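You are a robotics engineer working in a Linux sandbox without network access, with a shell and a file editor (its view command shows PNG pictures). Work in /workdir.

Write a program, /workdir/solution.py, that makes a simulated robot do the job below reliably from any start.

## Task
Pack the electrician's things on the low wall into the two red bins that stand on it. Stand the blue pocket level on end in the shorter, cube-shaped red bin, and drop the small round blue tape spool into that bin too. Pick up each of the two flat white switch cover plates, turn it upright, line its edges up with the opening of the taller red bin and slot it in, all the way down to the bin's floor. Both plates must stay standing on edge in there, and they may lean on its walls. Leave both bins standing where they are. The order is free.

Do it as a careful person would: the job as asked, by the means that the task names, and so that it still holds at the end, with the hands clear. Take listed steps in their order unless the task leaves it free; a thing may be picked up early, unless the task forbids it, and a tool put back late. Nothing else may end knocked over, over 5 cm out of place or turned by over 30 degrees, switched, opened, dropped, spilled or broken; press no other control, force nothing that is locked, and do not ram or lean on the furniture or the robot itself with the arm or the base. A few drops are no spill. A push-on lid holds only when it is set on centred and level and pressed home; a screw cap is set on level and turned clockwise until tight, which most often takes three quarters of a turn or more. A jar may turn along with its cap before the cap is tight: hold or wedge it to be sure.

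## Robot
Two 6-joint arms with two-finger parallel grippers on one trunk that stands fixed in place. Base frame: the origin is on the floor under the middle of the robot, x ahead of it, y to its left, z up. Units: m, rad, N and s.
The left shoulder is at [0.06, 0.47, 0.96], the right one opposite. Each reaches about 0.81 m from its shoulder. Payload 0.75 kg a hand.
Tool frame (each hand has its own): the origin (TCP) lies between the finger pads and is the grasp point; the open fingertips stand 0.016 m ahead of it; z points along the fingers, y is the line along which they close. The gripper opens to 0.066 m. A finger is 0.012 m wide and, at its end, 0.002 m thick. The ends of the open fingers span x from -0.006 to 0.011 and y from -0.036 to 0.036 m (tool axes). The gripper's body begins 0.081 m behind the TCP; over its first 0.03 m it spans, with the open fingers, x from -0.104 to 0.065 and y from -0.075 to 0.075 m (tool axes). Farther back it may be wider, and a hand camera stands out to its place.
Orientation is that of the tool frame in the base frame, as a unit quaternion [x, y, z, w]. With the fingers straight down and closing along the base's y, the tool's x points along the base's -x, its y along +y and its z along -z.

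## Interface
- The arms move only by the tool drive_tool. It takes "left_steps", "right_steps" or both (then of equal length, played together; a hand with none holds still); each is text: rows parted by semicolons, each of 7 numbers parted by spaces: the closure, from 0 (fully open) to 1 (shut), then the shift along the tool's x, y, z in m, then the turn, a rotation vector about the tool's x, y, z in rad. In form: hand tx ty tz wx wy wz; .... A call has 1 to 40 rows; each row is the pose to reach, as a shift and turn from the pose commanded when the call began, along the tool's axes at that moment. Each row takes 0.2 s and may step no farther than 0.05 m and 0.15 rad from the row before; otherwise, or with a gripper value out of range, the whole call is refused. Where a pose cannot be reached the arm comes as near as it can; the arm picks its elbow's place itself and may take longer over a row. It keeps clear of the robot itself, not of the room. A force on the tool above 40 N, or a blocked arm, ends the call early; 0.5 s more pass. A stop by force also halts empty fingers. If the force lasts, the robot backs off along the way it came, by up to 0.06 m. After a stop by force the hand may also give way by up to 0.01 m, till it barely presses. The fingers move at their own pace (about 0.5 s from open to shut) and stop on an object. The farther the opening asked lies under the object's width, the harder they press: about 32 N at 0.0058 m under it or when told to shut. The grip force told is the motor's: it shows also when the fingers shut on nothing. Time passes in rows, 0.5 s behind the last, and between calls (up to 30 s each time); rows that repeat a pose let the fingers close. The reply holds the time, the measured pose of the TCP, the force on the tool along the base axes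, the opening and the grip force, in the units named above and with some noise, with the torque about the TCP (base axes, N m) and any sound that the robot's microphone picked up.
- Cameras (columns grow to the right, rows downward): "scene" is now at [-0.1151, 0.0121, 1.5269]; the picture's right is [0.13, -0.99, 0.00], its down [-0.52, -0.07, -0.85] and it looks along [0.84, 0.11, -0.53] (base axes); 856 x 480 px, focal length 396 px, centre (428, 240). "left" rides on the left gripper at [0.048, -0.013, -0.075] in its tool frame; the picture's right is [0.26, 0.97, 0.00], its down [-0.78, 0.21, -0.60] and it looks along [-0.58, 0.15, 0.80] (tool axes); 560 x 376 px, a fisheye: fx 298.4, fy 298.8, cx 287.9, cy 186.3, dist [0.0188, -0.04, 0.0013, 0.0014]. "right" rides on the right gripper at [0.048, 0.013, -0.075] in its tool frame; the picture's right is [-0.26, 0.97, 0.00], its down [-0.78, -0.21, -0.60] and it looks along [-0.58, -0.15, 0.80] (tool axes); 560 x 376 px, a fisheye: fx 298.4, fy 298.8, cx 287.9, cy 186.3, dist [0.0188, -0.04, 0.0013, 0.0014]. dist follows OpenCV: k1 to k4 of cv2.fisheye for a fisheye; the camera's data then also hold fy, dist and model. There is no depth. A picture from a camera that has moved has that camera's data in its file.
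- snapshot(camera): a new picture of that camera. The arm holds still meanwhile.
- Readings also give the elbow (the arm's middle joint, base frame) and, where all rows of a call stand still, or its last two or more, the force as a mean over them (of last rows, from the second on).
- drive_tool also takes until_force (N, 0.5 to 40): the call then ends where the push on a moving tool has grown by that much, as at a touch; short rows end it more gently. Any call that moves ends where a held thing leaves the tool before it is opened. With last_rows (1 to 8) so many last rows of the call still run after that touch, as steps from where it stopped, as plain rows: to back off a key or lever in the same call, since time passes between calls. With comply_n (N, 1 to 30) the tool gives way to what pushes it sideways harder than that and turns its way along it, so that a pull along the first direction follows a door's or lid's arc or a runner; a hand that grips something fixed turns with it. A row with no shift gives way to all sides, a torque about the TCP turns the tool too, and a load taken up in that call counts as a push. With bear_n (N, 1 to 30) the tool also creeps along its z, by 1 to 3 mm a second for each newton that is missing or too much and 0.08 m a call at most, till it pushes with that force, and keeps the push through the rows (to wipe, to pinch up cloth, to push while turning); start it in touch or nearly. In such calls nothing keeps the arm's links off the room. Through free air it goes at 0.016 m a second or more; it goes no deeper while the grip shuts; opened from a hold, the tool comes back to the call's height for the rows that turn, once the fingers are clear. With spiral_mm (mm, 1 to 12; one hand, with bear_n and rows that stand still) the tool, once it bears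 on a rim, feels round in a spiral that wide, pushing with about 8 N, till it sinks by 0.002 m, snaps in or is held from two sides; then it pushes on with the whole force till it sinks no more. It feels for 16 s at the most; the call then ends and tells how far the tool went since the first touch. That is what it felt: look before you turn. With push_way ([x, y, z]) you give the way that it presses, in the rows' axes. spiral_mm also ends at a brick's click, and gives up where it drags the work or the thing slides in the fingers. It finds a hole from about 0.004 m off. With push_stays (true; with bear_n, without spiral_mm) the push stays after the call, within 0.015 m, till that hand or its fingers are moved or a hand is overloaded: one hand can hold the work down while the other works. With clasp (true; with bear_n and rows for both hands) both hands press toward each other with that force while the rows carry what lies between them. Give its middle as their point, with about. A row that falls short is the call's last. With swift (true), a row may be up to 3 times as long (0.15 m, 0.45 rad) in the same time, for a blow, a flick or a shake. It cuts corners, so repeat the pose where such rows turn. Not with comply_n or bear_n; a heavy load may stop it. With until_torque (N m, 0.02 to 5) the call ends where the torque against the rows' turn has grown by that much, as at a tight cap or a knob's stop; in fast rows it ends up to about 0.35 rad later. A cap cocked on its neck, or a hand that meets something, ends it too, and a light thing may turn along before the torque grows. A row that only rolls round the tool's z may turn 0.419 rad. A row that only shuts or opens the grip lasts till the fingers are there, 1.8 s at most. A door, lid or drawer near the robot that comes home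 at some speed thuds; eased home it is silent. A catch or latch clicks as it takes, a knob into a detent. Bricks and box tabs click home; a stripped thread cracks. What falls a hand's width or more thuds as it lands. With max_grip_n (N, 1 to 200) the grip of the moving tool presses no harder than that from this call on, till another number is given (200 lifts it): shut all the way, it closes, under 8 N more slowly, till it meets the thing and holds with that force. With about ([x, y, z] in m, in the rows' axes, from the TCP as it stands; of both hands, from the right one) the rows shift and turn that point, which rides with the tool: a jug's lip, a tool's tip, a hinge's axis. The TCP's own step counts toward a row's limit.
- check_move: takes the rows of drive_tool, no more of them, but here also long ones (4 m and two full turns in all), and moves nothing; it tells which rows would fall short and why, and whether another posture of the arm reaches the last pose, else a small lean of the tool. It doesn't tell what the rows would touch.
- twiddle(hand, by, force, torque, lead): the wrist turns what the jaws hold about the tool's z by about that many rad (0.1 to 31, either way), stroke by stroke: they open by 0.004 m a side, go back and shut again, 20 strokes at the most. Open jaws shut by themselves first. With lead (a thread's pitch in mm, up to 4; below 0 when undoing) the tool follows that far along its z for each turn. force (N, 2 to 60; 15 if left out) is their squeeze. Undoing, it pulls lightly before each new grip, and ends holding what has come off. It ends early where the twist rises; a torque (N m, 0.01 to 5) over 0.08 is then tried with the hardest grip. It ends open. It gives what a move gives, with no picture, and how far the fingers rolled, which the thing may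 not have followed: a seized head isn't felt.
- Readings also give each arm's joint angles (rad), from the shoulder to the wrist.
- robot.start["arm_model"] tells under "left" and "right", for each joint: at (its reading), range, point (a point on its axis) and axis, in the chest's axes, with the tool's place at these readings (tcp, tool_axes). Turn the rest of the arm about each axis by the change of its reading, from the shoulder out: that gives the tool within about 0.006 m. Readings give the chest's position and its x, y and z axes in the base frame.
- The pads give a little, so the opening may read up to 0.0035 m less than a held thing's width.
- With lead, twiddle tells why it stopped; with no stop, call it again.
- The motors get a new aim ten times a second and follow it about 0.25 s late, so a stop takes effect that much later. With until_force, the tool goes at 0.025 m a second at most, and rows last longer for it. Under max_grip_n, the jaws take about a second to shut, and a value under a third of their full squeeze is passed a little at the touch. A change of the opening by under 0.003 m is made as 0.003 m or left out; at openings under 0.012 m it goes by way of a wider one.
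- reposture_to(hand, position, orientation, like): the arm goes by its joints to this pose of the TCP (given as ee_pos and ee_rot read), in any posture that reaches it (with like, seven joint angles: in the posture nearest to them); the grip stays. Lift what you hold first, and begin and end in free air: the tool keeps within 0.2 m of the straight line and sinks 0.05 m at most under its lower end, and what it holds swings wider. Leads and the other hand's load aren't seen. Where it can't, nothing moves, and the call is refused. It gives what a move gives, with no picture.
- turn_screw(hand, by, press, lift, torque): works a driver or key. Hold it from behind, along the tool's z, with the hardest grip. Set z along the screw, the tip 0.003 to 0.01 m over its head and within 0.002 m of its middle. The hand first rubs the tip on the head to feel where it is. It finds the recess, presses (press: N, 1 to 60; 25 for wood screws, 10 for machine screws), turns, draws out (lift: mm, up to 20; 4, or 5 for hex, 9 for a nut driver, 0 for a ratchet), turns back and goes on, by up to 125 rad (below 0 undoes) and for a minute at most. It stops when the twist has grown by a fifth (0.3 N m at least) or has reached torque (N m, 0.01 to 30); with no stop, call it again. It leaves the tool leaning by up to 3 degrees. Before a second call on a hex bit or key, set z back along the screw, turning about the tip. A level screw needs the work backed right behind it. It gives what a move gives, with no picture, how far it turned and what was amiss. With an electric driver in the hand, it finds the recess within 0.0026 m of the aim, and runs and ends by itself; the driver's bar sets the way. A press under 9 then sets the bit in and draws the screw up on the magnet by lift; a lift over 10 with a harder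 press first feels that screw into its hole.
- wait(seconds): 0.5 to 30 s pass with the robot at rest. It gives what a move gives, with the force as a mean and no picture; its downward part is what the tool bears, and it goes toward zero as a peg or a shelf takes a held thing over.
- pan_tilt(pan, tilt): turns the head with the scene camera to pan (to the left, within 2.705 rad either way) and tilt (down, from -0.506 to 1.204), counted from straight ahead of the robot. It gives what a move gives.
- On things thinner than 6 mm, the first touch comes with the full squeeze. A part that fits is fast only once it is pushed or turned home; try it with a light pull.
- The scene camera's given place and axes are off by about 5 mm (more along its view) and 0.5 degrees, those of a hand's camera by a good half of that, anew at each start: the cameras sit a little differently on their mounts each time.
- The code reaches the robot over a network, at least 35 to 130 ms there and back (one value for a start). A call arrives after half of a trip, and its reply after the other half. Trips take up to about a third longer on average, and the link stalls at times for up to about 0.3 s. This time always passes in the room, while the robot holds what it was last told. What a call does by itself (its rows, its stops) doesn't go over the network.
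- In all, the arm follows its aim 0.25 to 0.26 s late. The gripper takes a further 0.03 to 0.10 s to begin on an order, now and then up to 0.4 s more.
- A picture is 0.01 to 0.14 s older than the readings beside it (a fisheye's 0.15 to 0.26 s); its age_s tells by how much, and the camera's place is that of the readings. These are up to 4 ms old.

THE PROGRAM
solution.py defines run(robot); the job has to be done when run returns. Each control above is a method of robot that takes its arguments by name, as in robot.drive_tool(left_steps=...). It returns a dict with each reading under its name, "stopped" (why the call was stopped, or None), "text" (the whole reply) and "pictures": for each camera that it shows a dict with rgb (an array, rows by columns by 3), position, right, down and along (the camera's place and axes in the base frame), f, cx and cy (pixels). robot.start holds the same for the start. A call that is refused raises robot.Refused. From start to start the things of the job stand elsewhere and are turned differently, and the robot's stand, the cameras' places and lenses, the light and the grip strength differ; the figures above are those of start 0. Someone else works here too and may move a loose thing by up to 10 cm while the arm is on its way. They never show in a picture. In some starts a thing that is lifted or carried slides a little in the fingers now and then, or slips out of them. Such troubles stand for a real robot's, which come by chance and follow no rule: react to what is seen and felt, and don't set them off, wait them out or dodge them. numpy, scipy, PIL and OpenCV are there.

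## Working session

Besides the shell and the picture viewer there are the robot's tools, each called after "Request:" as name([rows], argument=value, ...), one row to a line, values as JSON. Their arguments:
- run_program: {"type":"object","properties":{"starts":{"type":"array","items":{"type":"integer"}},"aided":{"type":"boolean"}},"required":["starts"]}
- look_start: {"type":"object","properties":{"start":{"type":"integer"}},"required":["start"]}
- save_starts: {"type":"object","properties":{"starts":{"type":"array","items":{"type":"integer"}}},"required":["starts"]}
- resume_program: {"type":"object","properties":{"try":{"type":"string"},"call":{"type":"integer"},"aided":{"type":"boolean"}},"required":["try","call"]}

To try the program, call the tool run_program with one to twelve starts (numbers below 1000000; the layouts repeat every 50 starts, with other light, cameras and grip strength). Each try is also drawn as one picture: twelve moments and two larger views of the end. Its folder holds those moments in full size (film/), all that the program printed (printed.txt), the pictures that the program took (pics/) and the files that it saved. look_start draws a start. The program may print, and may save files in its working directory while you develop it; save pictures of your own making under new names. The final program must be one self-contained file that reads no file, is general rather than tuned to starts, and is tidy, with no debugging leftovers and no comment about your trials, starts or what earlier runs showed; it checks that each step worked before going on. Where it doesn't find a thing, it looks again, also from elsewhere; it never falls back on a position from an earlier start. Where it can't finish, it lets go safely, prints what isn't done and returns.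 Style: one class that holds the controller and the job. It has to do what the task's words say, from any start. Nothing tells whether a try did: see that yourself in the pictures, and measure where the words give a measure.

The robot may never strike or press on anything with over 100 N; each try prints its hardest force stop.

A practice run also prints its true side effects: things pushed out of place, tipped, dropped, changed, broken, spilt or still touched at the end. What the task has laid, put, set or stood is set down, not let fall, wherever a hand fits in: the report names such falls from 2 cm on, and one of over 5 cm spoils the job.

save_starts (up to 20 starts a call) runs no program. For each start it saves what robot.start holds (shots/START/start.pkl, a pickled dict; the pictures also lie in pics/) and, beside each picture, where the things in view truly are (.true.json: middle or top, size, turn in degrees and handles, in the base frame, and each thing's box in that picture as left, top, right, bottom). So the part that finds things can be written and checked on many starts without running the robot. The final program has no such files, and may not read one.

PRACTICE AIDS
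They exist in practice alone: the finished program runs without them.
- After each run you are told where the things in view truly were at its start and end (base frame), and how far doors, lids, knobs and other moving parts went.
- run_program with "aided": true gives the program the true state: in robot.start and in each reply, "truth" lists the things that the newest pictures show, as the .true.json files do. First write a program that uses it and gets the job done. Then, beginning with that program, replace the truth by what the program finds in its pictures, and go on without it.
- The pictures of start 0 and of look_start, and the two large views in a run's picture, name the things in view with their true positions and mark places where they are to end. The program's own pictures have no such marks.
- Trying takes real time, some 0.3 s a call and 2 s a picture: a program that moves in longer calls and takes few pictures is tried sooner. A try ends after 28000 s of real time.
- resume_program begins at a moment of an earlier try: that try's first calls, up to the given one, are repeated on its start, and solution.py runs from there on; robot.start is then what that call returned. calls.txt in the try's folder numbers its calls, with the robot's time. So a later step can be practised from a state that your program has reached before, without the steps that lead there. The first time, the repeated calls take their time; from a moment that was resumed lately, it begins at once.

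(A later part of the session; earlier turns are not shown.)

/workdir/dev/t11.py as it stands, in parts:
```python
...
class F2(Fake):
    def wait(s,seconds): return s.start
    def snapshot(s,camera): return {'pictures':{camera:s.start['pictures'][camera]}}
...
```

```bash
cd /workdir/dev; cat p3_job.py; cat harness.py devtools.py x4.py build.sh show.sh p5_run.py
```

```text
    # ------------------------------------------------------------ planning

    def passage(self, hand, poses, gap, obstacles, needed, **notes):
        """Rates a path of the hand by its clearance and by the strain of the arm."""
        if not all(self.postures(hand, pose) for pose in poses):
            return None
        space = room(hand_model(hand, round(gap * 1000)), poses[::-1], obstacles, needed)
        entry = space > needed and self.entry(hand, poses)
        return entry and Record(hand=hand, poses=poses, gap=gap, clearance=space, q=entry.q, cost=entry.cost, **notes)

    def viewpoint(self, hand, target, slant, distance, swerve=0):
        """A posture whose camera looks down at a point from about that slant and distance."""
        obstacles, heading = self.obstacles(), heading_of(target - self.arms[hand].shoulder)
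        model = hand_model(hand, round(FULL_GAP * 1000))

        def rate(choice, needed):
            turned, slanted, roll, away = choice
            pose = (frame(target) @ pointing(heading + turned * DEG, slanted * DEG, roll * DEG)
                    @ frame(-Z * away, Y * 25 * DEG) @ frame(-CAMERA))
            entry = self.entry(hand, [pose])
            return entry and Record(q=entry.q, cost=entry.cost, clearance=room(model, [pose], obstacles, limit=0.05))

        best = best_of(choices(costs((swerve - 25, swerve, swerve + 25), 0.0002, swerve),
                               costs(range(slant, slant + 50, 8), 0.0005, slant),
                               costs((0, -90, 90, -150, 150), 0.00001),
                               costs((distance - 0.03, distance, distance + 0.04), 0.1, distance)), rate, 0.05, 0.02)
        if not best:
            raise Setback(f"the {hand} hand finds no place to look from")
        return best.q

    def toward(self, hand, pose):
        """The level direction from a shoulder to a pose."""
        return unit((pose[:3, 3] - self.arms[hand].shoulder) * [1, 1, 0])

    def stand_off(self, hand, pose, shift):
        """A shifted tool pose that leans toward the robot as far as the arm's reach needs."""
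        back, arm = np.cross(self.toward(hand, pose), Z), self.arms[hand]
        for lean in range(0, 21, 4):
            moved = frame(pose[:3, 3] + shift, back * lean * DEG) @ frame(-pose[:3, 3]) @ pose
            if np.linalg.norm(moved[:3, 3] - moved[:3, 2] * arm.palm - arm.shoulder) < 0.965 * (arm.upper + arm.fore):
                break
        return moved

    def plan_standing(self, hand, grip):
        """How to lower the level, held like this, into a far corner of the cube bin."""
        obstacles, (length, width, thick) = self.obstacles(self.level), self.level.model.size
        floor = self.cube.pose @ frame(Z * (BIN_FLOOR - self.cube.model.size[2] / 2))
        half = self.cube.model.size[0] / 2 - 0.005 - BIN_WALL - 0.005
        corners = {corner: 0.004 * (1 - unit(floor[:3, :2] @ corner) @ self.toward(hand, self.cube.pose))
                   for corner in itertools.product((-1, 1), repeat=2)}

        def rate(choice, needed):
            corner, turn = choice
            foot = np.abs(spin(Z, turn * DEG)[:2, :2]) @ [width / 2, thick / 2]
            stand = frame((*(corner * (half - foot)), length / 2 + BIN_FLOOR - self.cube.model.size[2] / 2)) @ hanging(turn * DEG)
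            path = [frame(Z * height) @ stand for height in (0.11, 0.07, 0.03, 0)]
            poses = [self.cube.pose @ pose @ inverse(grip) for pose in path]
            return self.passage(hand, poses + [poses[-1] @ frame(-Z * 0.06)], width + 0.02, obstacles, needed, path=path)

        return best_of(choices(corners, {turn: 0.003 * (turn % 90 > 0) for turn in range(0, 360, 30)}), rate, 0.012, 0.003)

    def plan_level(self, hand):
        """A grip across the level, toward the end that will be its top."""
        obstacles = self.obstacles(self.level, wall=False)
        wall = placed(WALL, frame(-Z * 0.008) @ self.wall.pose)
        obstacles, standing = joined([obstacles, wall]), {}

        def rate(choice, needed):
            end, cant, up, tilt, roll = choice
            hold = frame((-up, 0, 0.0002 * abs(cant) - 0.003)) @ pointing(0, tilt * DEG, roll * DEG) @ frame(-FINGERTIP)
            canted = spin(Z, end * DEG) @ spin(X, cant * DEG)
            grasp = self.level.pose @ canted @ hold
            pick = self.passage(hand, [self.stand_off(hand, grasp, -0.06 * grasp[:3, 2]), grasp], FULL_GAP, obstacles,
                                needed, end=spin(Z, end * DEG), hold=spin(X, cant * DEG) @ hold)
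            if pick and choice[2:] not in standing:
                standing[choice[2:]] = self.plan_standing(hand, inverse(hold))
            if pick and standing[choice[2:]]:
                pick.cost += 0.012 - standing[choice[2:]].score
                return pick
            return None

        return best_of(choices({0: 0, 180: 0}, costs((0, -6, 6, -12, 12), 0.0003),
                               costs((0.015, 0.025, 0.035, 0.045, 0.06), 0.1, 0.025),
                               costs((0, 15, 30, 45), 0.00005, 30), {0: 0, 180: 0.003}), rate, 0.012, 0.003)

    def plan_spool(self, hand, lying, least=0.003):
        """A grip across the spool, lying at a pose."""
        wall = placed(WALL, frame(-Z * 0.009) @ self.wall.pose)
        obstacles = joined([self.obstacles(self.spool, wall=False), wall])
        heading = heading_of(lying[:3, 3] - self.arms[hand].shoulder)

        def rate(choice, needed):
            swerve, tilt = choice
            grasp = (frame(lying[:3, 3] - Z * 0.001, Z * (heading + swerve * DEG)) @ frame(X * 0.00005 * tilt)
                     @ pointing(0, tilt * DEG) @ frame(-FINGERTIP))
            return self.passage(hand, [self.stand_off(hand, grasp, -0.05 * grasp[:3, 2]), grasp], FULL_GAP, obstacles, needed,
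                                end=np.eye(4), hold=inverse(lying) @ grasp)

        return best_of(choices(costs(range(-75, 76, 15), 0.00003), costs((0, 10, 20, 30, 38, 45), 0.00008, 10)),
                       rate, 0.01, least)

    def plan_relay(self, hand):
        """How to set the spool down where the other hand can take it."""
        wall, grip = placed(WALL, frame(-Z * 0.009) @ self.wall.pose), self.spool.pose
        obstacles, now = joined([self.obstacles(wall=False), wall]), self.place(self.spool)
        level = frame(turn=np.cross(now[:3, 2], Z)) @ frame(turn=turn_of(now))

        def rate(choice, needed):
            inset, along, swerve = choice
            lying = frame((self.wall.pose[0, 3] + inset, along, WALL_TOP + self.spool.model.size[2] / 2), Z * swerve * DEG) @ level
            poses = [self.stand_off(hand, lying @ inverse(grip), Z * 0.04), lying @ inverse(grip)]
            plan = self.passage(hand, poses, FULL_GAP, obstacles, needed, path=[inverse(self.wall.pose) @ pose @ grip for pose in poses])
            pickup = plan and self.plan_spool(HANDS[hand == "left"], frame(lying[:3, 3]), needed)
            if pickup:
                plan.clearance = min(plan.clearance, pickup.clearance, room(self.spool.model.body, [lying], obstacles))
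                plan.cost += pickup.cost
                return plan
            return None

        return best_of(choices(costs((0.04, 0.055), 0.05, 0.055), costs(np.arange(-0.04, 0.13, 0.02), 0.01, 0.06),
                               costs(range(-45, 46, 15), 0.00002)), rate, 0.008, 0.003)

    def plan_drop(self, hand):
        """How to bring the spool as far down into the cube bin as the fingers fit, beside the level."""
        obstacles, grip = self.obstacles(), self.spool.pose
        held_tilt = math.acos(min(1.0, abs(grip[2, 2]))) / DEG
        rim = self.cube.pose[:3, 3] + Z * self.cube.model.size[2] / 2
        away = unit((rim - self.level.pose[:3, 3]) * [1, 1, 0]) if self.level.packed else np.zeros(3)
        heading = heading_of(self.toward(hand, self.cube.pose))

        def rate(choice, needed):
            swerve, tilt, aside, depth = choice
            spot = rim + away * aside - Z * depth
            turn = pointing(heading + swerve * DEG, tilt * DEG)
            poses = [frame(spot + Z * up - turn[:3, :3] @ grip[:3, 3]) @ turn for up in (depth + 0.035, 0.015, 0)]
            plan = self.passage(hand, poses, 0.06, obstacles, needed, path=[inverse(self.cube.pose) @ pose @ grip for pose in poses])
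            if plan:
                fall = [frame(spot), frame((*spot[:2], WALL_TOP + 0.03))]
                plan.clearance = min(plan.clearance, room(self.spool.model.body, fall, obstacles) + 0.002)
            return plan

        return best_of(choices(costs(range(-60, 61, 15), 0.00001), costs((0, 10, 20, 30, 40), 0.00004, held_tilt),
                               costs((0.004, 0.009, 0.014, 0.019), 0.05, 0.014),
                               costs((0.03, 0.022, 0.014, 0.006, -0.002, -0.012), 0.15, 0.03)), rate, 0.006, 0.002)

    @staticmethod
    def plate_hold(angle):
        """The tool on a plate's end, turned by an angle in its plane, with the camera looking along the plate."""
        tip = (0.015 - MODELS["plate"].size[0] / 2, min(0.024, 0.00055 * angle), 0)
        return frame(tip) @ pointing(angle * DEG, math.pi / 2, math.pi / 2) @ frame(-FINGERTIP)

    def slotted(self, turn, aside, lean, height=0.0):
        """A plate on edge in the tall bin, in the bin's frame: turned, set aside, leaning and raised."""
        foot = frame(Z * (BIN_FLOOR - self.tall.model.size[2] / 2), Z * turn) @ frame(Y * aside, -X * lean)
        return foot @ frame(Z * (height + MODELS["plate"].size[0] / 2)) @ hanging(0)

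    def resting_lean(self, turn, aside, side):
        """The lean at which a plate that topples to one side comes to rest on the bin's wall."""
        half, leans = MODELS["plate"].size / 2, side * np.arange(0, 45) * DEG
        top = np.outer((-1, 1), Y * half[1]) - X * half[0]
        opening = self.tall.model.size[:2] / 2 - BIN_WALL - half[2] - 0.001
        return next((lean for lean in leans if np.any(np.abs(carried(self.slotted(turn, aside, lean), top)[:, :2]) > opening)),
                    leans[-1])

    def plan_slotting(self, hand, plate, holds):
        """How to lower a plate into the tall bin, for the best of some holds (each with its cost).

        The plate is let go leaning to one side, so that it comes to rest on that wall and leaves
        room for the other. On the way in it may lean toward the robot, as far as the reach needs.
        """
        tall, length = self.tall, plate.model.size[0]
        depth = tall.model.size[2] - BIN_FLOOR
        back = tall.pose[:3, :3].T @ np.cross(self.toward(hand, tall.pose), Z)
        obstacles, walls = self.obstacles(plate), placed(tall.model.body, tall.pose)
        others = [placed(other.model.body, other.pose) for other in self.plates if other.packed]

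        def tipped(stand, height, tip):
            pose = frame(Z * 0.035 * math.sin(tip)) @ self.slotted(*stand, height)
            pivot = carried(pose, X * (length - np.clip(depth - height, 0, length)) / 2)
            return frame(pivot, back * tip) @ frame(-pivot) @ pose

        def plate_room(poses, needed):
            poses = [tall.pose @ pose for pose in poses]
            return min([room(plate.model.body, poses, walls, needed)]
                       + [room(plate.model.body, poses, other, needed - 0.003) + 0.003 for other in others])

        def way_in(hold, stand, drop, tip, needed):
            heights = [depth + 0.014, *np.linspace(depth - 0.012, drop, 5)]
            path = [tipped(stand, height, tip * DEG * min(1.0, (height - drop) / (depth - drop)) ** 1.7) for height in heights]
            plan = self.passage(hand, [tall.pose @ pose @ hold for pose in path], 0.013, obstacles, needed,
                                path=path, hold=hold, stand=stand, choice=(np.round(stand, 3), drop, tip))
            if plan:
                plan.clearance = min(plan.clearance, plate_room(path[:-1], needed))
                plan.cost += tip * 0.00003
            return plan

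        @lru_cache(maxsize=None)
        def foot_room(stand):
            return plate_room([self.slotted(*stand, 0.009)], -1)

        def rate(choice, needed):
            (turn, aside, side), k, lean, drop = choice
            hold, plans = holds[k][1], []
            stands = [(turn, aside - side * step, side * lean * DEG) for step in ((0,) if others else (0.009, 0))]
            for stand in stands:
                last = tall.pose @ self.slotted(*stand, drop) @ hold
                space = foot_room(stand) > needed and self.postures(hand, last) and room(hand_model(hand, 13), [last], obstacles)
                if not space or space <= needed:
                    return None
            for stand in stands:
                plans.append(best_of([(tip * 0.00003, tip) for tip in (0, 8, 16, 24, 32)],
                                     partial(way_in, hold, stand, drop), 0.005, needed))
                if not plans[-1]:
                    return None
            plans[-1].clearance = min([plan.clearance for plan in plans] + [foot_room(stand) for stand in stands])
            return plans[-1]

        places = {}
        for end, skew, side in itertools.product((0, 180), (0, -12, 12, -24, 24, -36, 36, -48, 48), (-1, 1)):
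            for aside in np.arange(-0.021, 0.013, 0.003) if others else np.arange(-0.012, 0.013, 0.006):
                place = ((end + skew) * DEG, side * aside, side)
                if foot_room((*place[:2], side * 8 * DEG)) > 0.0015:
                    rest = abs(self.resting_lean(*place)) / DEG
                    places[place] = 0.00003 * abs(skew) + 0.0000015 * skew ** 2 + 0.000012 * max(0, rest - 12) ** 2
        return best_of(choices(places, {k: cost for k, (cost, _) in enumerate(holds)}, costs((8, 12), 0.00002, 12),
                               {0.001: 0, 0.006: 0.0004, 0.011: 0.001, 0.016: 0.0022, 0.025: 0.006, 0.038: 0.011}),
                       rate, 0.005, 0.0015)

    def plan_pickup(self, hand, plate, lying, hold, needed=0.004):
        """How to pinch a plate, lying at a pose, by an end that stands out over the wall's edge."""
        obstacles, plans = self.obstacles(plate), []
        for end in (spin(Z, 0), spin(Z, math.pi), spin(X, math.pi), spin(Y, math.pi)):
            grasp = frame(Z * 0.001) @ lying @ end @ hold
            if grasp[0, 2] > 0.4 and grasp[0, 3] < self.wall.pose[0, 3]:
                before = grasp @ frame(-Z * 0.045)
                plans.append(self.passage(hand, [frame(Z * 0.04) @ before, before, grasp], 0.036, obstacles, needed,
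                                          end=end, hold=hold))
        return max(filter(None, plans), key=lambda plan: min(plan.clearance, 0.008) - plan.cost, default=None)

    def plan_stroke(self, hand, plate, start, finish, needed=0.002):
        """How to set both fingertips on a plate to slide it from one pose to another."""
        obstacles, turn = self.obstacles(plate, wall=False), apart(start, finish)[1]
        half = plate.model.size / 2

        def rate(choice, needed):
            skew, gap, along, flip, tilt = choice
            touch = frame((along, 0, half[2]), Z * (skew + flip) * DEG)
            if np.any(np.abs(carried(touch, np.outer((-gap / 2, gap / 2), Y))[:, :2]) > half[:2] - 0.009):
                return None
            hold = touch @ pointing(0, tilt * DEG) @ frame(-FINGERTIP - X * 0.005 * (tilt > 0))
            poses = [between(start, finish, share) @ hold for share in (0, 0.5, 1)]
            above = [self.stand_off(hand, pose, Z * 0.04) for pose in poses[::2]]
            return self.passage(hand, [above[0], *poses, above[1]], gap, obstacles, needed, hold=hold)

        return best_of(choices(costs((90, 70, 110, 50, 130, 25, 155, 0), 0.00002, 90), {FULL_GAP: 0, 0.044: 0.001 + 0.004 * turn},
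                               costs((0, -0.012, 0.012, -0.025, 0.025), 0.1), {0: 0, 180: 0},
                               costs((0, 15, 30, 42), 0.00005)), rate, 0.01, needed)

    def plan_sliding(self, hand, plate, hold):
        """The first of the strokes that bring a plate to where it can be pinched."""
        obstacles, start = self.obstacles(plate, wall=False), plate.pose
        yaw, (x, y, z) = heading_of(start[:3, 0]), start[:3, 3]
        cramped = min(0.0, clearance(placed(plate.model.body, start), obstacles) - 0.005)

        @lru_cache(maxsize=None)
        def pickup(inset, shift, heading):
            return self.plan_pickup(hand, plate, frame((self.wall.pose[0, 3] + inset, y + shift, z), Z * heading * DEG), hold)

        @lru_cache(maxsize=None)
        def stroke(a, b):
            return self.plan_stroke(hand, plate, frame((*a[:2], z), Z * a[2]), frame((*b[:2], z), Z * b[2]))

        def rate(choice, needed):
            inset, shift, heading, way, shift_first = choice
            turn = wrapped(heading * DEG - yaw, math.pi)
            turn -= way * math.copysign(math.pi, turn)
            goal = np.array([self.wall.pose[0, 3] + inset, y + shift, yaw + turn])
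            stops = [np.array([x, y, yaw])] + [np.array([(x + goal[0]) / 2, y + shift, yaw])] * shift_first
            stops += list(np.linspace(stops[-1], goal, math.ceil(abs(turn) / (42 * DEG) + 1e-6) + 1)[1:])
            poses = [frame((*stop[:2], z), Z * stop[2]) for stop in stops]
            plan = pickup(inset, shift, heading)
            if not plan or plan.clearance <= needed:
                return None
            sweep = room(plate.model.body, subdivided(poses, 0.012, 0.15)[1:], obstacles, limit=0.01)
            space = min(plan.clearance, 0.0075 + (sweep - cramped / 2) / 2)
            strokes = []
            for a, b in zip(stops, stops[1:]):
                strokes.append(space > needed and stroke(tuple(a.round(4)), tuple(b.round(4))))
                if not strokes[-1]:
                    return None
                space = min(space, strokes[-1].clearance)
            return Record(**{**vars(strokes[0]), "clearance": space, "cost": plan.cost}, finish=poses[1])

        candidates = choices({0.026: 0, 0.022: 0.0007, 0.018: 0.002}, costs((0, -0.008, 0.008, -0.016, 0.016, -0.03, 0.03, -0.05, 0.05), 0.03),
                             {heading: 0 for heading in range(-50, 51, 10)}, {0: 0, 1: 0}, {0: 0, 1: 0.001})
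        turns = {(heading, way): abs(way * math.pi - abs(wrapped(heading * DEG - yaw, math.pi)))
                 for heading in range(-50, 51, 10) for way in (0, 1)}
        return best_of([(cost + 0.0015 * turns[choice[2:4]], choice) for cost, choice in candidates], rate, 0.01, 0.003)

VERBOSE=False
class Dev(Packer):
    def __init__(s,robot):
        super().__init__(robot); s.log=[]; s.n=0; s.calls=0; s.truth=None; s.t0=time.time(); s.views=[]
    def order(s,control,**a):
        r=super().order(control,**a); s.calls+=1
        if 'truth' in r and control=='snapshot': s.truth=r['truth']
        if control!='snapshot':
            s.log.append(dict(n=s.calls,control=control,args=a,reply={k:v for k,v in r.items() if k not in('pictures','truth')},
              goal={h:s.arms[h].goal.copy() for h in HANDS},ways={h:s.arms[h].ways.copy() for h in HANDS},trim={h:s.arms[h].trim.copy() for h in HANDS},held={h:bool(s.held(h)) for h in HANDS}))
            if r.get('stopped'): print('   STOP',s.calls,r['stopped'])
            if 'sound' in r.get('text','').lower() or 'thud' in r.get('text',''): print('   SOUND',s.calls,[l for l in r['text'].split('\n') if 'sound' in l.lower() or 'thud' in l])
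        return r
    def take(s,camera):
        import copy
        v=super().take(camera); s.n+=1; v.n=s.n; v.truth=s.truth
        s.views.append(dict(n=s.n,view=Record(**{**v.__dict__,'image':v.image.astype(np.float16),'free':v.free.astype(np.float16)}),state=s.state.copy(),cov=s.covariance.copy(),things={k:(None if t.pose is None else t.pose.copy(),t.holder) for k,t in s.things.items()},reading={k:v for k,v in s.reading.items() if k not in('pictures','truth')}))
        return v
    def fit(s,view,only=None):
        r=super().fit(view,only); s.last=r; return r
    def absorb(s,view):
        super().absorb(view); r=s.last
        cv2.imwrite('v%02d_%s.jpg'%(view.n,view.camera),overlay(s,view,r.report,1.3),[1,88])
        tr=view.truth if isinstance(view.truth,list) else (view.truth or {}).get('things',[]) if view.truth else []
        cmp={n:(d,y) for n,d,y,k,t in compare(s,tr)}
        if any(p.packed and p.pose is None for p in s.plates) or s.spool.packed and s.spool.pose is None and view.camera=='left': print('   TRUTH',[(k['name'][:12],k['centre'],k.get('yaw')) for k in tr if 'centre' in k and k['name'] in TRUE_NAME.values()])
        print(' v%02d c%d %s sur %.0f'%(view.n,s.calls,view.camera,r.surprise),' '.join('%s %.2f/%d%s;'%(n[:4],q.worst,q.shown,' (%.0f,%.0f,%.0f,%.0f°)'%(*cmp[n][0],cmp[n][1]) if n in cmp else '') for n,q in r.report.items() if q.shown>3))
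        return view
    def follow(s,h,poses,speed=.08):
        super().follow(h,poses,speed)
        if VERBOSE: s.err(h,'c%d'%s.calls)
    def reconsider(s,v,t,m):
        p=t.pose; r=super().reconsider(v,t,m)
        print('   RECONSIDER v%d'%v.n,t.name,'%.2f/%.2f/%d'%(m.match,m.worst,m.shown),r,'moved %.0f mm %.0f°'%(apart(p,t.pose)[0]*1e3,apart(p,t.pose)[1]/DEG))
        return r
    def route(s,h,a,b):
        r=super().route(h,a,b)
        if s.held(h): print('   ROUTE',[tuple(int(x) for x in carried(s.tool_at(h,q),s.held(h).pose[:3,3])*1e3) for q in [a]+r])
        return r
    def release(s,h,g):
        s.err(h,'release'); return super().release(h,g)
    def set_gap(s,h,g):
        super().set_gap(h,g); print('   c%d gap %.3f -> %.4f'%(s.calls,g,s.reading[h+'_finger_gap']))
    def arrive(s,h,mk,*th):
        def m():
            t=time.time(); p=mk(); print('  PLAN',th[0].name,'%.1fs'%(time.time()-t),p and ('cl %.4f'%p.clearance,np.round(p.q,2),getattr(p,'choice',''))); return p
        return super().arrive(h,m,*th)
    def err(s,h,tag=''):
        a=s.tool(h); b=s.tool_at(h,s.arms[h].goal)
        print('   %s %s at %s err %s %.1f° F %s gap %.4f'%(tag,h,np.round(a[:3,3],4),np.round((a-b)[:3,3]*1e3,1),apart(a,b)[1]/DEG,s.reading[h+'_contact_force'],s.reading[h+'_finger_gap']))
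    def dump(s):
        pickle.dump(dict(log=s.log,views=s.views,start={k:v for k,v in s.robot.start.items() if k not in('pictures','truth')}),open('log.pkl','wb'))
        print('calls',s.calls,'pictures',s.n,'real %.0f s'%(time.time()-s.t0),'sim',s.reading['time_s'],'offsets',np.round(s.state[18:30]/DEG,1))

def run(robot):
    P=Dev(robot)
    try: experiment(P)
    except Exception: print(traceback.format_exc())
    P.dump(); print('.'*1500)

# ======== development harness ========
import pickle, time, traceback
def overlay(P,view,report,S=1.5):
    im=np.clip(view.image*(1.25 if view.camera=='scene' else 1),0,255).astype(np.uint8)
    im[view.free<.99]=im[view.free<.99]*np.array([.8,.8,.8])+np.array([0,0,40])
    if view.camera=='scene': S=S*1.5
    im=cv2.resize(im,None,fx=S,fy=S,interpolation=cv2.INTER_CUBIC)
    for n,r in report.items():
        for u in r.pixels: cv2.circle(im,tuple(int(v) for v in np.round(((u+.5)*S-.5))),1,(0,255,0),-1)
        for u in r.found: cv2.circle(im,tuple(int(v) for v in np.round(((u+.5)*S-.5))),0,(255,0,255),-1)
    if view.camera=='scene': im=im[int(im.shape[0]*.15):int(im.shape[0]*.65),int(im.shape[1]*.15):int(im.shape[1]*.85)]
    return np.ascontiguousarray(im[...,::-1])
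TRUE_NAME={'tall bin':'tall parts bin','cube bin':'parts bin','level':'pocket level','spool':'thread tape spool','first plate':'switch cover plate','second plate':'switch cover plate'}
def compare(P,truth):
    out=[]
    for n,t in P.things.items():
        if n=='wall' or t.pose is None: continue
        T=P.place(t); c=[k for k in truth if k['name']==TRUE_NAME[n] and 'centre' in k]
        if not c: continue
        k=min(c,key=lambda k:np.linalg.norm(k['centre']-T[:3,3])); d=(T[:3,3]-k['centre'])*1e3
        if np.linalg.norm(d)>100 and 'plate' in n and len(c)<2: continue
        yaw=0 if n=='spool' else math.degrees(wrapped(heading_of(T[:3,0])-k['yaw']*DEG,math.pi/2 if n=='cube bin' else math.pi))
        out.append((n,d,yaw,k,t))
    return out
def experiment(P): P.work()
#!/bin/bash
cd /workdir/dev
if [ "$1" = final ]; then cat p1_base.py p2_ctrl.py p3_job.py p4_exec.py p5_run.py > ../solution.py
else cat p1_base.py p2_ctrl.py p3_job.py p4_exec.py devtools.py harness.py $1 > ../solution.py; fi
python3 -m py_compile ../solution.py && wc -l ../solution.py
#!/bin/bash
# events of a run
for d in "$@"; do echo "=== $d"; grep -E "Setback|STOP|RECONS|SOUND|Trace|Error|File|SPOOL|SLOTTED|TRUTH|release|calls|None|AUDIT|not done|LEVEL" /workdir/runs/$d/printed.txt | cut -c1-${W:-200}; done


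def run(robot):
    Packer(robot).work()
```

```bash
cd /workdir/dev; ./show.sh 015_start1 015_start3 015_start5; ls ../runs/015_start1; tail -40 ../runs/015_start1/printed.txt | cut -c1-400
```

```text
=== 015_start1
   release left at [0.5714 0.3892 0.9923] err [-0.6 -3.1  5.5] 0.8° F [0.8, -1.2, 5.9] gap 0.0313
   SOUND 80 ['heard: thud, thud']
Setback: the fingers didn't close on the spool
   release right at [ 0.5622 -0.1914  1.0072] err [-0.9  0.3  3. ] 0.3° F [5.8, 3.7, 8.2] gap 0.0043
   TRUTH [('pocket level', [0.584, 0.385, 0.961], -74.0), ('thread tape ', [1.469, -0.071, 0.006], 88.0), ('switch cover', [0.571, -0.187, 0.922], -156.0), ('switch cover', [0.56, -0.447, 0.875], -90.
   SLOTTED [ 0.66 -0.44 -0.44  0.63 -0.45 -0.45  0.64 -0.46 -0.46  0.56 -0.47 -0.47
   release right at [ 0.5687 -0.1859  0.9976] err [-0.6  0.6  1. ] 0.5° F [5.8, 2.2, 7.2] gap 0.0043
   TRUTH [('pocket level', [0.584, 0.385, 0.961], -74.0), ('thread tape ', [1.469, -0.071, 0.006], 88.0), ('switch cover', [0.554, -0.195, 0.924], -156.0), ('switch cover', [0.557, -0.194, 0.927], 24.
   SLOTTED [-0.01 -0.21 -0.15 -0.02 -0.23 -0.17 -0.03 -0.23 -0.17 -0.02 -0.26 -0.24
calls 239 pictures 56 real 288 s sim 289.2 offsets [ 0.4  0.8 -1.2 -2.6  0.7  0.2  0.3 -0.  -0.  -0.5 -1.8 -1. ]
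=== 015_start3
   release left at [0.5946 0.3971 0.9936] err [ 0.5 -0.4  5.5] 0.7° F [0.0, 0.2, 7.6] gap 0.0314
   release left at [0.565  0.4195 0.9851] err [-0.3 -1.5  2.3] 0.4° F [1.6, -0.8, 5.4] gap 0.0406
   TRUTH [('pocket level', [0.599, 0.393, 0.961], 162.0), ('thread tape ', [0.556, 0.419, 0.882], 50.0), ('switch cover', [0.591, -0.273, 0.875], -80.0), ('switch cover', [0.56, -0.416, 0.875], -144.0
   SPOOL 0.030769886 0.7738577212261423 3458
   release right at [ 0.5754 -0.1017  0.9958] err [ 0.7 -1.   2.6] 0.3° F [5.4, 3.9, 7.3] gap 0.0045
   TRUTH [('pocket level', [0.599, 0.393, 0.961], 162.0), ('thread tape ', [0.556, 0.419, 0.882], 50.0), ('switch cover', [0.555, -0.093, 0.922], 112.0), ('switch cover', [0.56, -0.416, 0.875], -144.0
   SLOTTED [ 0.47 -0.25 -0.25  0.45 -0.27 -0.27  0.45 -0.27 -0.27  0.41 -0.29 -0.29
   release right at [ 0.573  -0.0962  0.9971] err [ 0.  -1.3  2.4] 0.6° F [3.7, 2.3, 6.8] gap 0.0045
   TRUTH [('pocket level', [0.599, 0.393, 0.961], 162.0), ('thread tape ', [0.556, 0.419, 0.882], 50.0), ('switch cover', [0.559, -0.117, 0.923], 100.0), ('switch cover', [0.561, -0.114, 0.928], -80.0
   SLOTTED [-0.79 -0.64 -0.29 -0.81 -0.72 -0.34 -0.8  -0.66 -0.28 -0.83 -0.86 -0.43
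calls 266 pictures 62 real 298 s sim 306.8 offsets [-1.5 -0.1 -0.   3.2 -2.2 -0.7 -1.2  0.1 -0.4  2.6 -2.1 -0.1]
=== 015_start5
   release left at [0.5804 0.4029 0.9989] err [ 0.5 -0.8  4.1] 0.5° F [1.9, -0.1, 8.6] gap 0.0318
   release left at [0.564  0.4324 0.9878] err [0.4 0.8 2.4] 0.1° F [2.9, 0.5, 6.8] gap 0.0403
   TRUTH [('pocket level', [0.595, 0.396, 0.961], -43.0), ('thread tape ', [0.558, 0.435, 0.882], 62.0), ('switch cover', [0.576, -0.325, 0.875], 169.0), ('switch cover', [0.56, -0.447, 0.875], -90.0)
   SPOOL 0.015142683 0.7241574624752195 3531
   release right at [ 0.5521 -0.1171  1.0114] err [-0.9  1.8 -0.2] 0.2° F [7.9, 4.3, 6.8] gap 0.0042
   STOP 156 stopped (right hand): the force on the tool passed its limit at 40 N (the readings are from after the stop); the commanded pose is now the measured one
Setback: the right arm was stopped: stopped (right hand): the force on the tool passed its limit at 40 N (the readings are from after the stop); the commanded pose is now the measured one
   TRUTH [('pocket level', [0.595, 0.396, 0.961], -43.0), ('thread tape ', [0.558, 0.435, 0.882], 62.0), ('switch cover', [0.555, -0.124, 0.932], -173.0), ('switch cover', [0.56, -0.447, 0.875], -90.0
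Traceback (most recent call last):
  File "solution.py", line 1715, in run
  File "solution.py", line 1718, in experiment
  File "solution.py", line 1626, in work
  File "solution.py", line 1567, in pack_plate
  File "solution.py", line 1553, in fetch_plate
  File "solution.py", line 1170, in plan_slotting
  File "solution.py", line 137, in placed
TypeError: 'NoneType' object is not subscriptable
calls 161 pictures 36 real 184 s sim 196.3 offsets [ 0.2 -0.4  0.6 -1.4 -1.1  1.6 -0.4  0.5 -1.   0.2  1.3 -3.4]
calls.txt
film
film.png
log.pkl
pics
printed.txt
solution.py
v03_scene.jpg
v04_left.jpg
v05_left.jpg
v06_left.jpg
v07_left.jpg
v08_left.jpg
v09_left.jpg
v10_left.jpg
v11_scene.jpg
v12_left.jpg
v13_left.jpg
v14_left.jpg
v15_right.jpg
v16_right.jpg
v17_right.jpg
v18_right.jpg
v19_right.jpg
v20_scene.jpg
v21_scene.jpg
v22_scene.jpg
v23_right.jpg
v24_right.jpg
v25_right.jpg
v26_right.jpg
v27_right.jpg
v28_scene.jpg
v29_scene.jpg
v30_scene.jpg
v31_right.jpg
v32_scene.jpg
v33_right.jpg
v34_right.jpg
v35_right.jpg
v36_right.jpg
v37_right.jpg
v38_right.jpg
v39_right.jpg
v40_right.jpg
v41_right.jpg
v42_right.jpg
v43_right.jpg
v44_right.jpg
v45_right.jpg
v46_right.jpg
v47_right.jpg
v48_right.jpg
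v49_scene.jpg
v50_scene.jpg
v51_scene.jpg
v52_right.jpg
v53_scene.jpg
v54_right.jpg
v55_right.jpg
v56_right.jpg
 v38 c162 right sur 0 firs 0.98/113 (5,-0,-0,-0°);
 v39 c166 right sur 0 wall 0.99/15; firs 0.88/128 (4,-0,-0,-0°);
  PLAN first plate 0.3s ('cl 0.0114', array([ 0.07,  0.53,  1.23,  0.01,  1.41, -0.35]), '')
 v40 c169 right sur 1 wall 1.00/39; firs 0.89/124 (4,-0,-0,0°);
 v41 c172 right sur 0 wall 1.00/35; firs 0.91/117 (4,0,-0,0°);
 v42 c175 right sur 0 wall 1.00/33; firs 0.91/113 (4,0,-0,0°);
 v43 c179 right sur 0 firs 0.93/127 (4,-0,-0,-0°);
  PLAN first plate 0.4s ('cl 0.0101', array([ 0.06,  0.49,  1.29,  0.01,  1.39, -0.91]), '')
 v44 c182 right sur 4 tall 0.97/33 (4,0,0,-1°); firs 0.94/127 (5,1,-0,-0°);
 v45 c185 right sur 0 tall 0.98/22 (4,0,0,-1°); firs 0.95/117 (5,1,-0,-0°);
 v46 c188 right sur 1 tall 0.92/20 (4,0,0,-1°); firs 0.96/115 (4,1,-0,-0°);
 v47 c192 right sur 1 tall 0.96/63 (4,1,0,-1°); firs 0.99/129 (4,2,-0,0°);
  PLAN first plate 0.0s ('cl 0.0095', array([ 0.62,  0.44,  2.45,  1.08, -1.42,  1.38]), '')
   c193 gap 0.036 -> 0.0360
 v48 c201 right sur 4 wall 0.80/16; firs 0.70/78 (5,1,-0,0°);
 v49 c204 scene sur 1 wall 0.96/34; tall 0.82/59 (5,0,0,-1°); cube 0.76/46 (4,4,0,-1°); leve 0.89/24 (7,5,0,-67°); firs 0.82/15 (5,1,-0,0°);
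 v50 c207 scene sur 0 wall 0.99/34; tall 0.83/59 (5,1,0,-1°); cube 0.80/46 (4,4,0,-1°); leve 0.89/24 (7,5,0,-67°); firs 0.81/15 (5,0,-0,0°);
   c208 gap 0.000 -> 0.0043
 v51 c211 scene sur 0 wall 0.99/32; tall 0.83/59 (5,1,0,-1°); cube 0.80/46 (5,4,0,-1°); leve 0.88/24 (7,5,0,-67°); firs 0.98/19 (5,-0,-1,-0°);
  PLAN tall bin 0.8s ('cl 0.0050', array([ 0.53,  0.27,  1.05, -0.03,  1.36, -1.42]), (array([ 3.142,  0.018, -0.209]), 0.006, 16))
   ROUTE [(543, -446, 911), (543, -405, 1000), (543, -365, 1035), (542, -324, 1058), (542, -284, 1075), (542, -243, 1084), (542, -203, 1077)]
 v52 c219 right sur 3 wall 0.99/13; tall 0.91/83 (4,1,0,-1°); firs 0.99/63 (4,-0,1,-0°);
 v53 c221 scene sur 0 wall 0.99/41; tall 0.88/52 (4,1,0,-1°); cube 0.81/46 (5,4,0,-1°); leve 0.89/24 (7,5,0,-66°); firs 0.97/23 (5,0,1,0°);
      lower 0 0.2 140.4
      lower 1 0.1 114.9
 v54 c225 right sur 1 wall 1.00/14; tall 0.97/86 (4,1,0,-1°); firs 0.93/63 (5,0,0,-0°);
      lower 2 -0.2 86.3
      lower 3 -0.3 57.1
 v55 c229 right sur 1 tall 0.96/73 (4,1,0,-1°); firs 0.87/52 (5,0,0,0°);
      lower 4 0.8 29.1
      lower 5 1.0 1.0
   release right at [ 0.5687 -0.1859  0.9976] err [-0.6  0.6  1. ] 0.5° F [5.8, 2.2, 7.2] gap 0.0043
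   c232 gap 0.013 -> 0.0133
   c234 gap 0.066 -> 0.0659
   TRUTH [('pocket level', [0.584, 0.385, 0.961], -74.0), ('thread tape ', [1.469, -0.071, 0.006], 88.0), ('switch cover', [0.554, -0.195, 0.924], -156.0), ('switch cover', [0.557, -0.194, 0.927], 24.0), ('tall parts b', [0.557, -0.194, 0.939], 114.0), ('parts bin', [0.555, 0.406, 0.919], 11.0)]
 v56 c237 right sur 2 tall 0.02/134 (20,8,0,-1°); cube 0.92/18 (4,4,0,-1°); leve 0.74/4 (8,5,0,-67°);
   SLOTTED [-0.01 -0.21 -0.15 -0.02 -0.23 -0.17 -0.03 -0.23 -0.17 -0.02 -0.26 -0.24
 -0.06 -0.26 -0.16] [ 0.018 -0.506]
calls 239 pictures 56 real 288 s sim 289.2 offsets [ 0.4  0.8 -1.2 -2.6  0.7  0.2  0.3 -0.  -0.  -0.5 -1.8 -1. ]
................................................................................................................................................................................................................................................................................................................................................................................................................
```

View /workdir/runs/015_start1/film.png

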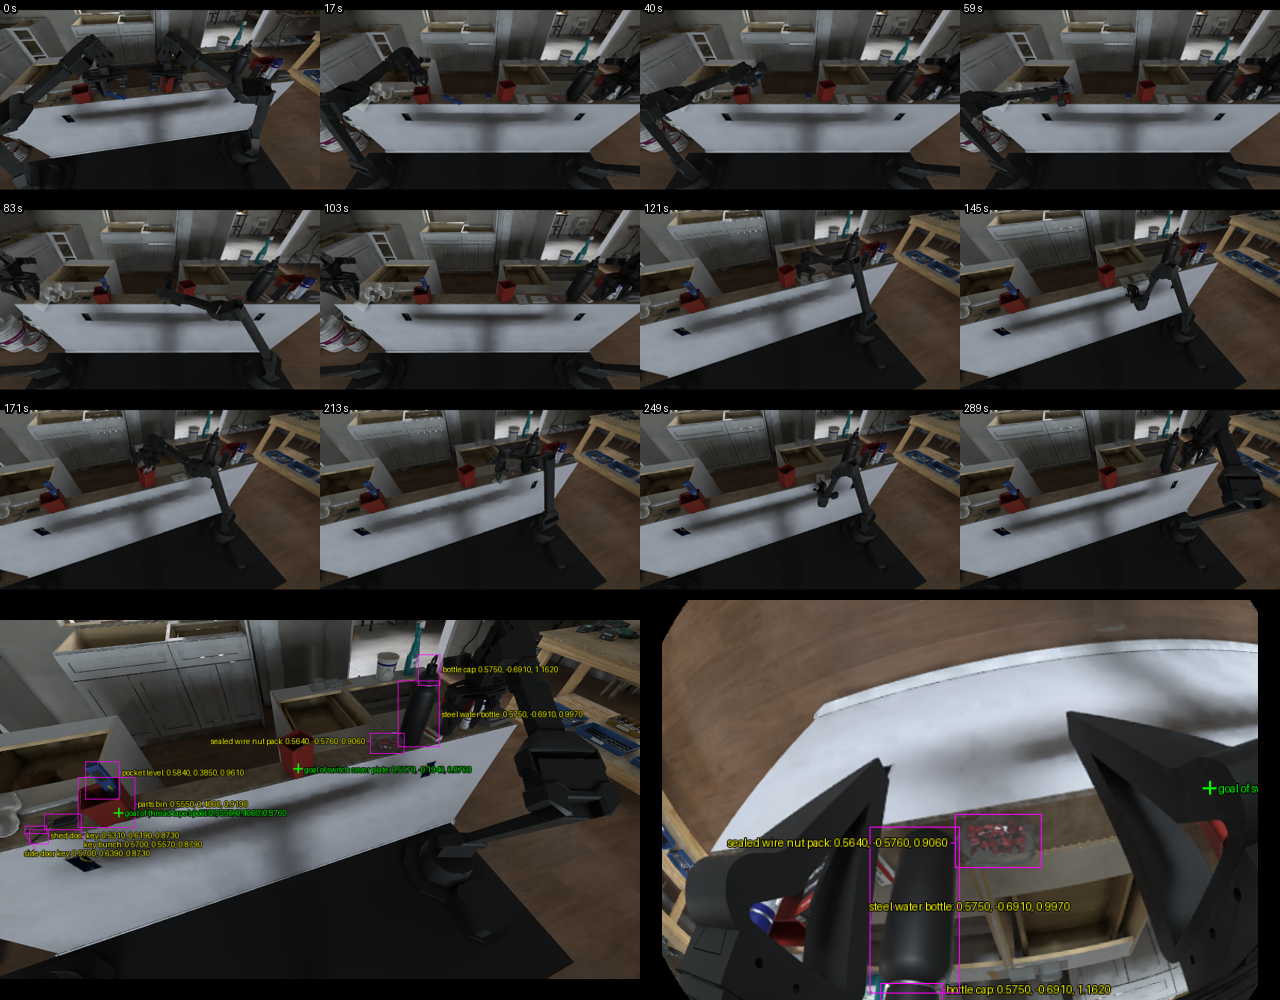

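```bash
cd /workdir/runs/015_start1; sed -n '/v14 /,/v23 /p' printed.txt | cut -c1-220; cat ../../dev/sheet.py; python3 ../../dev/sheet.py 3 0.8 v17_right.jpg v18_right.jpg v19_right.jpg; sed -n 66,84p calls.txt | cut -c1-200
```

```text
 v14 c58 left sur 2 wall 0.99/13; cube 0.93/100 (-0,4,0,-0°); leve 0.41/82 (1,4,0,-30°);
 v15 c64 right sur 4 wall 1.00/49; tall 0.98/44 (1,1,1,-0°); firs 0.97/82 (0,-0,-0,-0°); seco 0.67/110 (1,0,-0,0°);
 v16 c67 right sur 2 tall 0.91/85 (1,1,1,-0°); firs 0.96/58 (0,0,-0,-0°); seco 0.98/107 (1,1,-0,0°);
  PLAN spool 0.0s ('cl 0.0103', array([ 0.88,  0.84,  0.92, -0.76,  1.08,  1.31]), '')
 v17 c73 right sur 7 wall 0.99/24; tall 0.83/63 (1,1,1,-0°); spoo 0.74/95 (2,2,1,0°); firs 0.58/17 (1,1,-0,-0°); seco 0.93/26 (1,1,-0,0°);
 v18 c76 right sur 2 wall 0.99/20; tall 0.95/48 (2,1,1,-0°); spoo 0.72/110 (2,2,1,0°); firs 0.99/4 (1,1,-0,-0°); seco 0.98/10 (1,1,-0,0°);
 v19 c79 right sur 2 wall 0.91/14; tall 0.95/23 (2,2,1,-0°); spoo 0.68/116 (2,3,1,0°);
   SOUND 80 ['heard: thud, thud']
   c80 gap 0.000 -> 0.0000
   c81 gap 0.066 -> 0.0659
Setback: the fingers didn't close on the spool
 v20 c88 scene sur 1 wall 0.99/41; tall 0.80/59; cube 0.72/45 (1,5,0,-0°); leve 0.83/24 (2,5,-0,-21°); firs 0.91/34 (1,1,-0,-0°); seco 0.57/34 (2,1,-0,0°);
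 v21 c91 scene sur 3 wall 0.99/40; tall 0.83/58; cube 0.67/46 (2,4,0,-0°); leve 0.84/24 (3,5,-1,-18°); firs 0.83/33 (2,0,-0,-0°); seco 0.56/33 (3,1,-0,0°);
 v22 c94 scene sur 4 wall 0.98/38; tall 0.78/59; cube 0.76/46 (2,3,0,-0°); leve 0.85/24 (3,4,-0,-54°); firs 0.95/34 (2,-0,-0,-0°); seco 0.57/34 (3,-0,-0,0°);
  PLAN second plate 0.4s ('cl 0.0110', array([0.28, 0.64, 1.03, 0.01, 1.49, 1.14]), '')
 v23 c98 right sur 2 firs 0.98/64 (3,-0,-0,-0°); seco 0.98/123 (3,0,-0,0°);
import sys,glob,os
from PIL import Image, ImageDraw
def sheet(files,cols=3,scale=1.0,out='/tmp/a.png'):
    ims=[Image.open(f).convert('RGB') for f in files]
    w=int(max(i.width for i in ims)*scale); h=int(max(i.height for i in ims)*scale)
    W=Image.new('RGB',(w*cols,h*((len(ims)+cols-1)//cols)))
    for k,(i,f) in enumerate(zip(ims,files)):
        i=i.resize((int(i.width*scale),int(i.height*scale)),Image.LANCZOS); ImageDraw.Draw(i).text((3,3),os.path.basename(f),fill=(255,255,0))
        W.paste(i,(w*(k%cols),h*(k//cols)))
    W.save(out)
if __name__=='__main__':
    sheet(sys.argv[3:],int(sys.argv[1]),float(sys.argv[2]))
66 75.4 s wait
67 75.5 s snapshot
68 77.7 s reposture_to
69 79.6 s reposture_to
70 81.5 s reposture_to
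71 82.8 s reposture_to
72 83.9 s wait
73 84.0 s snapshot
74 85.7 s drive_tool
75 86.8 s wait
76 87.0 s snapshot
77 88.7 s drive_tool
78 89.8 s wait
79 89.9 s snapshot
80 91.7 s drive_tool
81 93.3 s drive_tool
82 95.0 s drive_tool
83 97.1 s reposture_to
84 98.7 s reposture_to
```

View /tmp/a.png

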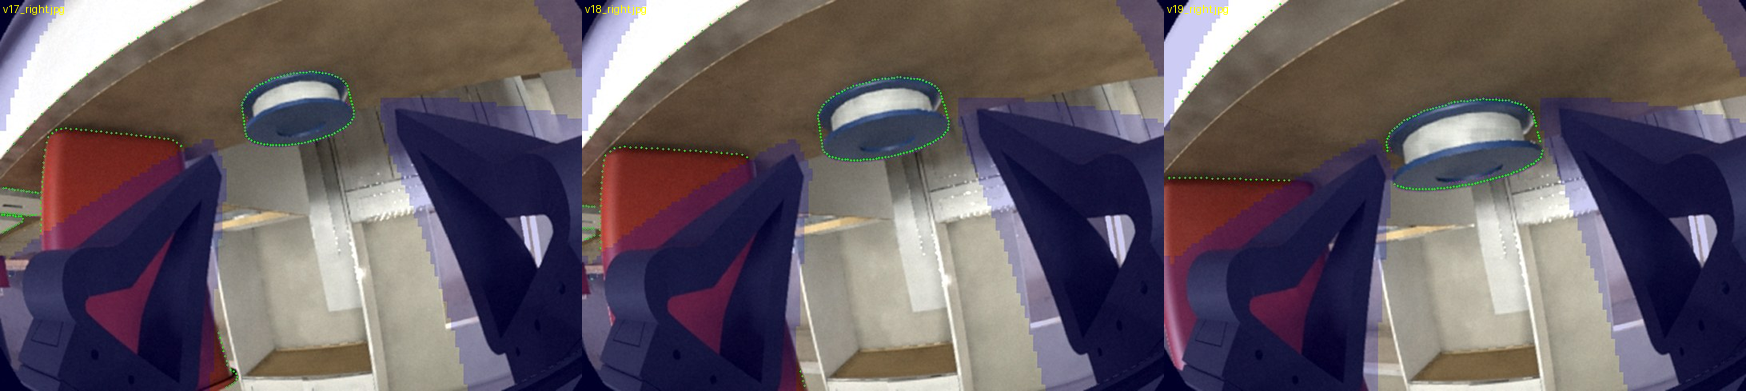

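```bash
cd /workdir; cat > solution.py <<'EOF'
import numpy as np, cv2
def run(robot):
    def snap(n):
        robot.wait(seconds=0.5)
        p=robot.snapshot(camera='right')['pictures']['right']['rgb']
        cv2.imwrite('s%s.png'%n, np.clip(p[...,::-1]*1.5,0,255).astype(np.uint8))
    print(robot.start['right_ee_pos'],robot.start['right_ee_rot'])
    for f in (4,8,14,22):
        r=robot.drive_tool(right_steps='1 0 0 0 0 0 0;1 0 0 0 0 0 0;1 0 0 0 0 0 0',max_grip_n=f)
        print(f,r['time_s'],r['right_finger_gap'],r['right_gripper_force'],r['stopped'],[l for l in r['text'].split('\n') if 'heard' in l])
        snap(f)
        r=robot.wait(seconds=0.5); print('  ',r['right_finger_gap'],r['right_gripper_force'])
EOF
cp dev/p1_base.py /tmp/p1_keep.py
```

```text
(no output)
```

Request:
resume_program(try="015_start1", call=79, aided=true)

```text
start 1: the program ran to its end; ended at 108 s after 16 calls; force stops 0; side effects: none; picture: runs/016_start1/film.png
truly, at the start (base frame, m): pocket level middle [0.556, 0.208, 0.883], turned -121.0 degrees; thread tape spool middle [0.59, -0.067, 0.878], turned 108.0 degrees; switch cover plate middle [0.557, -0.317, 0.875], turned -178.0 degrees; switch cover plate middle [0.56, -0.447, 0.875], turned -90.0 degrees; tall parts bin middle [0.573, -0.187, 0.939], turned 114.0 degrees
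truly, at the end (base frame, m): pocket level middle [0.584, 0.385, 0.961], turned -74.0 degrees; thread tape spool middle [0.621, -0.067, 0.878], turned 100.0 degrees; switch cover plate middle [0.557, -0.317, 0.875], turned -178.0 degrees; tall parts bin top [0.573, -0.187, 0.876], turned 114.0 degrees; switch cover plate middle [0.56, -0.447, 0.875], turned -90.0 degrees; tall parts bin middle [0.573, -0.187, 0.939], turned 114.0 degrees; shed door key middle [0.531, 0.619, 0.873], turned to -0.0 degrees (shut -22.0, open 22.0); parts bin middle [0.555, 0.406, 0.919], turned 11.0 degrees; key bunch middle [0.57, 0.557, 0.879], turned -90.0 degrees; side door key middle [0.57, 0.639, 0.873], turned to 0.0 degrees (shut -22.0, open 22.0)
truly, parts that move: shed door key turns from -22 (shut) to 22 (open) degrees: -0 at the start, -0 to -0 on the way, -0 at the end; side door key turns from -22 (shut) to 22 (open) degrees: 0 at the start, 0 to 0 on the way, 0 at the end; front door key turns from -22 (shut) to 22 (open) degrees: 0 at the start, 0 to 0 on the way, 0 at the end
[0.5852, -0.072, 0.888] [0.081, 0.924, -0.033, 0.372]
4 94.9 0.0 0.0 None []
   0.0 0.1
8 98.4 0.0 0.1 None []
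   0.0 0.0
14 102.0 0.0 0.0 None []
   0.0 0.0
22 105.5 0.0 0.0 None []
   0.0 0.1
```

```bash
cd /workdir/runs/016_start1; ls; cat > /tmp/c.py <<'EOF'
import sys; sys.path.insert(0,'/workdir/dev')
exec(open('/workdir/dev/off.py').read())
EOF
cat ../../dev/off.py; python3 ../../dev/sheet.py 2 1.3 ../015_start1/pics/*079*right.png s4.png; ls ../015_start1/pics | head -50
```

```text
calls.txt
film
film.png
pics
printed.txt
s14.png
s22.png
s4.png
s8.png
solution.py
import pickle,sys,json,copy
exec(open('/workdir/dev/p1_base.py').read()+open('/workdir/dev/p2_ctrl.py').read()+open('/workdir/dev/p3_job.py').read()+open('/workdir/dev/p4_exec.py').read()+open('/workdir/dev/devtools.py').read())
np.set_printoptions(precision=2,suppress=True,linewidth=200)
class Fake:
    Refused=Exception
    def __init__(s,st): s.start=st
def load(run):
    import glob
    L=pickle.load(open(glob.glob(f'/workdir/runs/{run}'+('' if 'start' in run else '*')+'/log.pkl')[0],'rb'))
    for r in L['views']:
        r['view'].image=r['view'].image.astype(np.float32); r['view'].free=r['view'].free.astype(np.float32)
    return L
def restore(L,r):
    P=Packer(Fake(L['start'])); P.reading=r['reading']; P.state=r['state'].copy(); P.covariance=r['cov'].copy()
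    for k,(p,h) in r['things'].items(): P.things[k].pose=p; P.things[k].holder=h
    return P
def truthlist(v): return v.truth if isinstance(v.truth,list) else (v.truth or {}).get('things',[])
000_left.json
000_left.png
000_right.json
000_right.png
000_scene.json
000_scene.png
004_left.json
004_left.png
009_right.json
009_right.png
013_scene.json
013_scene.png
017_left.json
017_left.png
020_left.json
020_left.png
024_left.json
024_left.png
027_left.json
027_left.png
031_left.json
031_left.png
036_left.json
036_left.png
048_left.json
048_left.png
050_scene.json
050_scene.png
054_left.json
054_left.png
058_left.json
058_left.png
068_left.json
068_left.png
076_right.json
076_right.png
079_right.json
079_right.png
087_right.json
087_right.png
090_right.json
090_right.png
094_right.json
094_right.png
105_scene.json
105_scene.png
108_scene.json
108_scene.png
111_scene.json
111_scene.png
```

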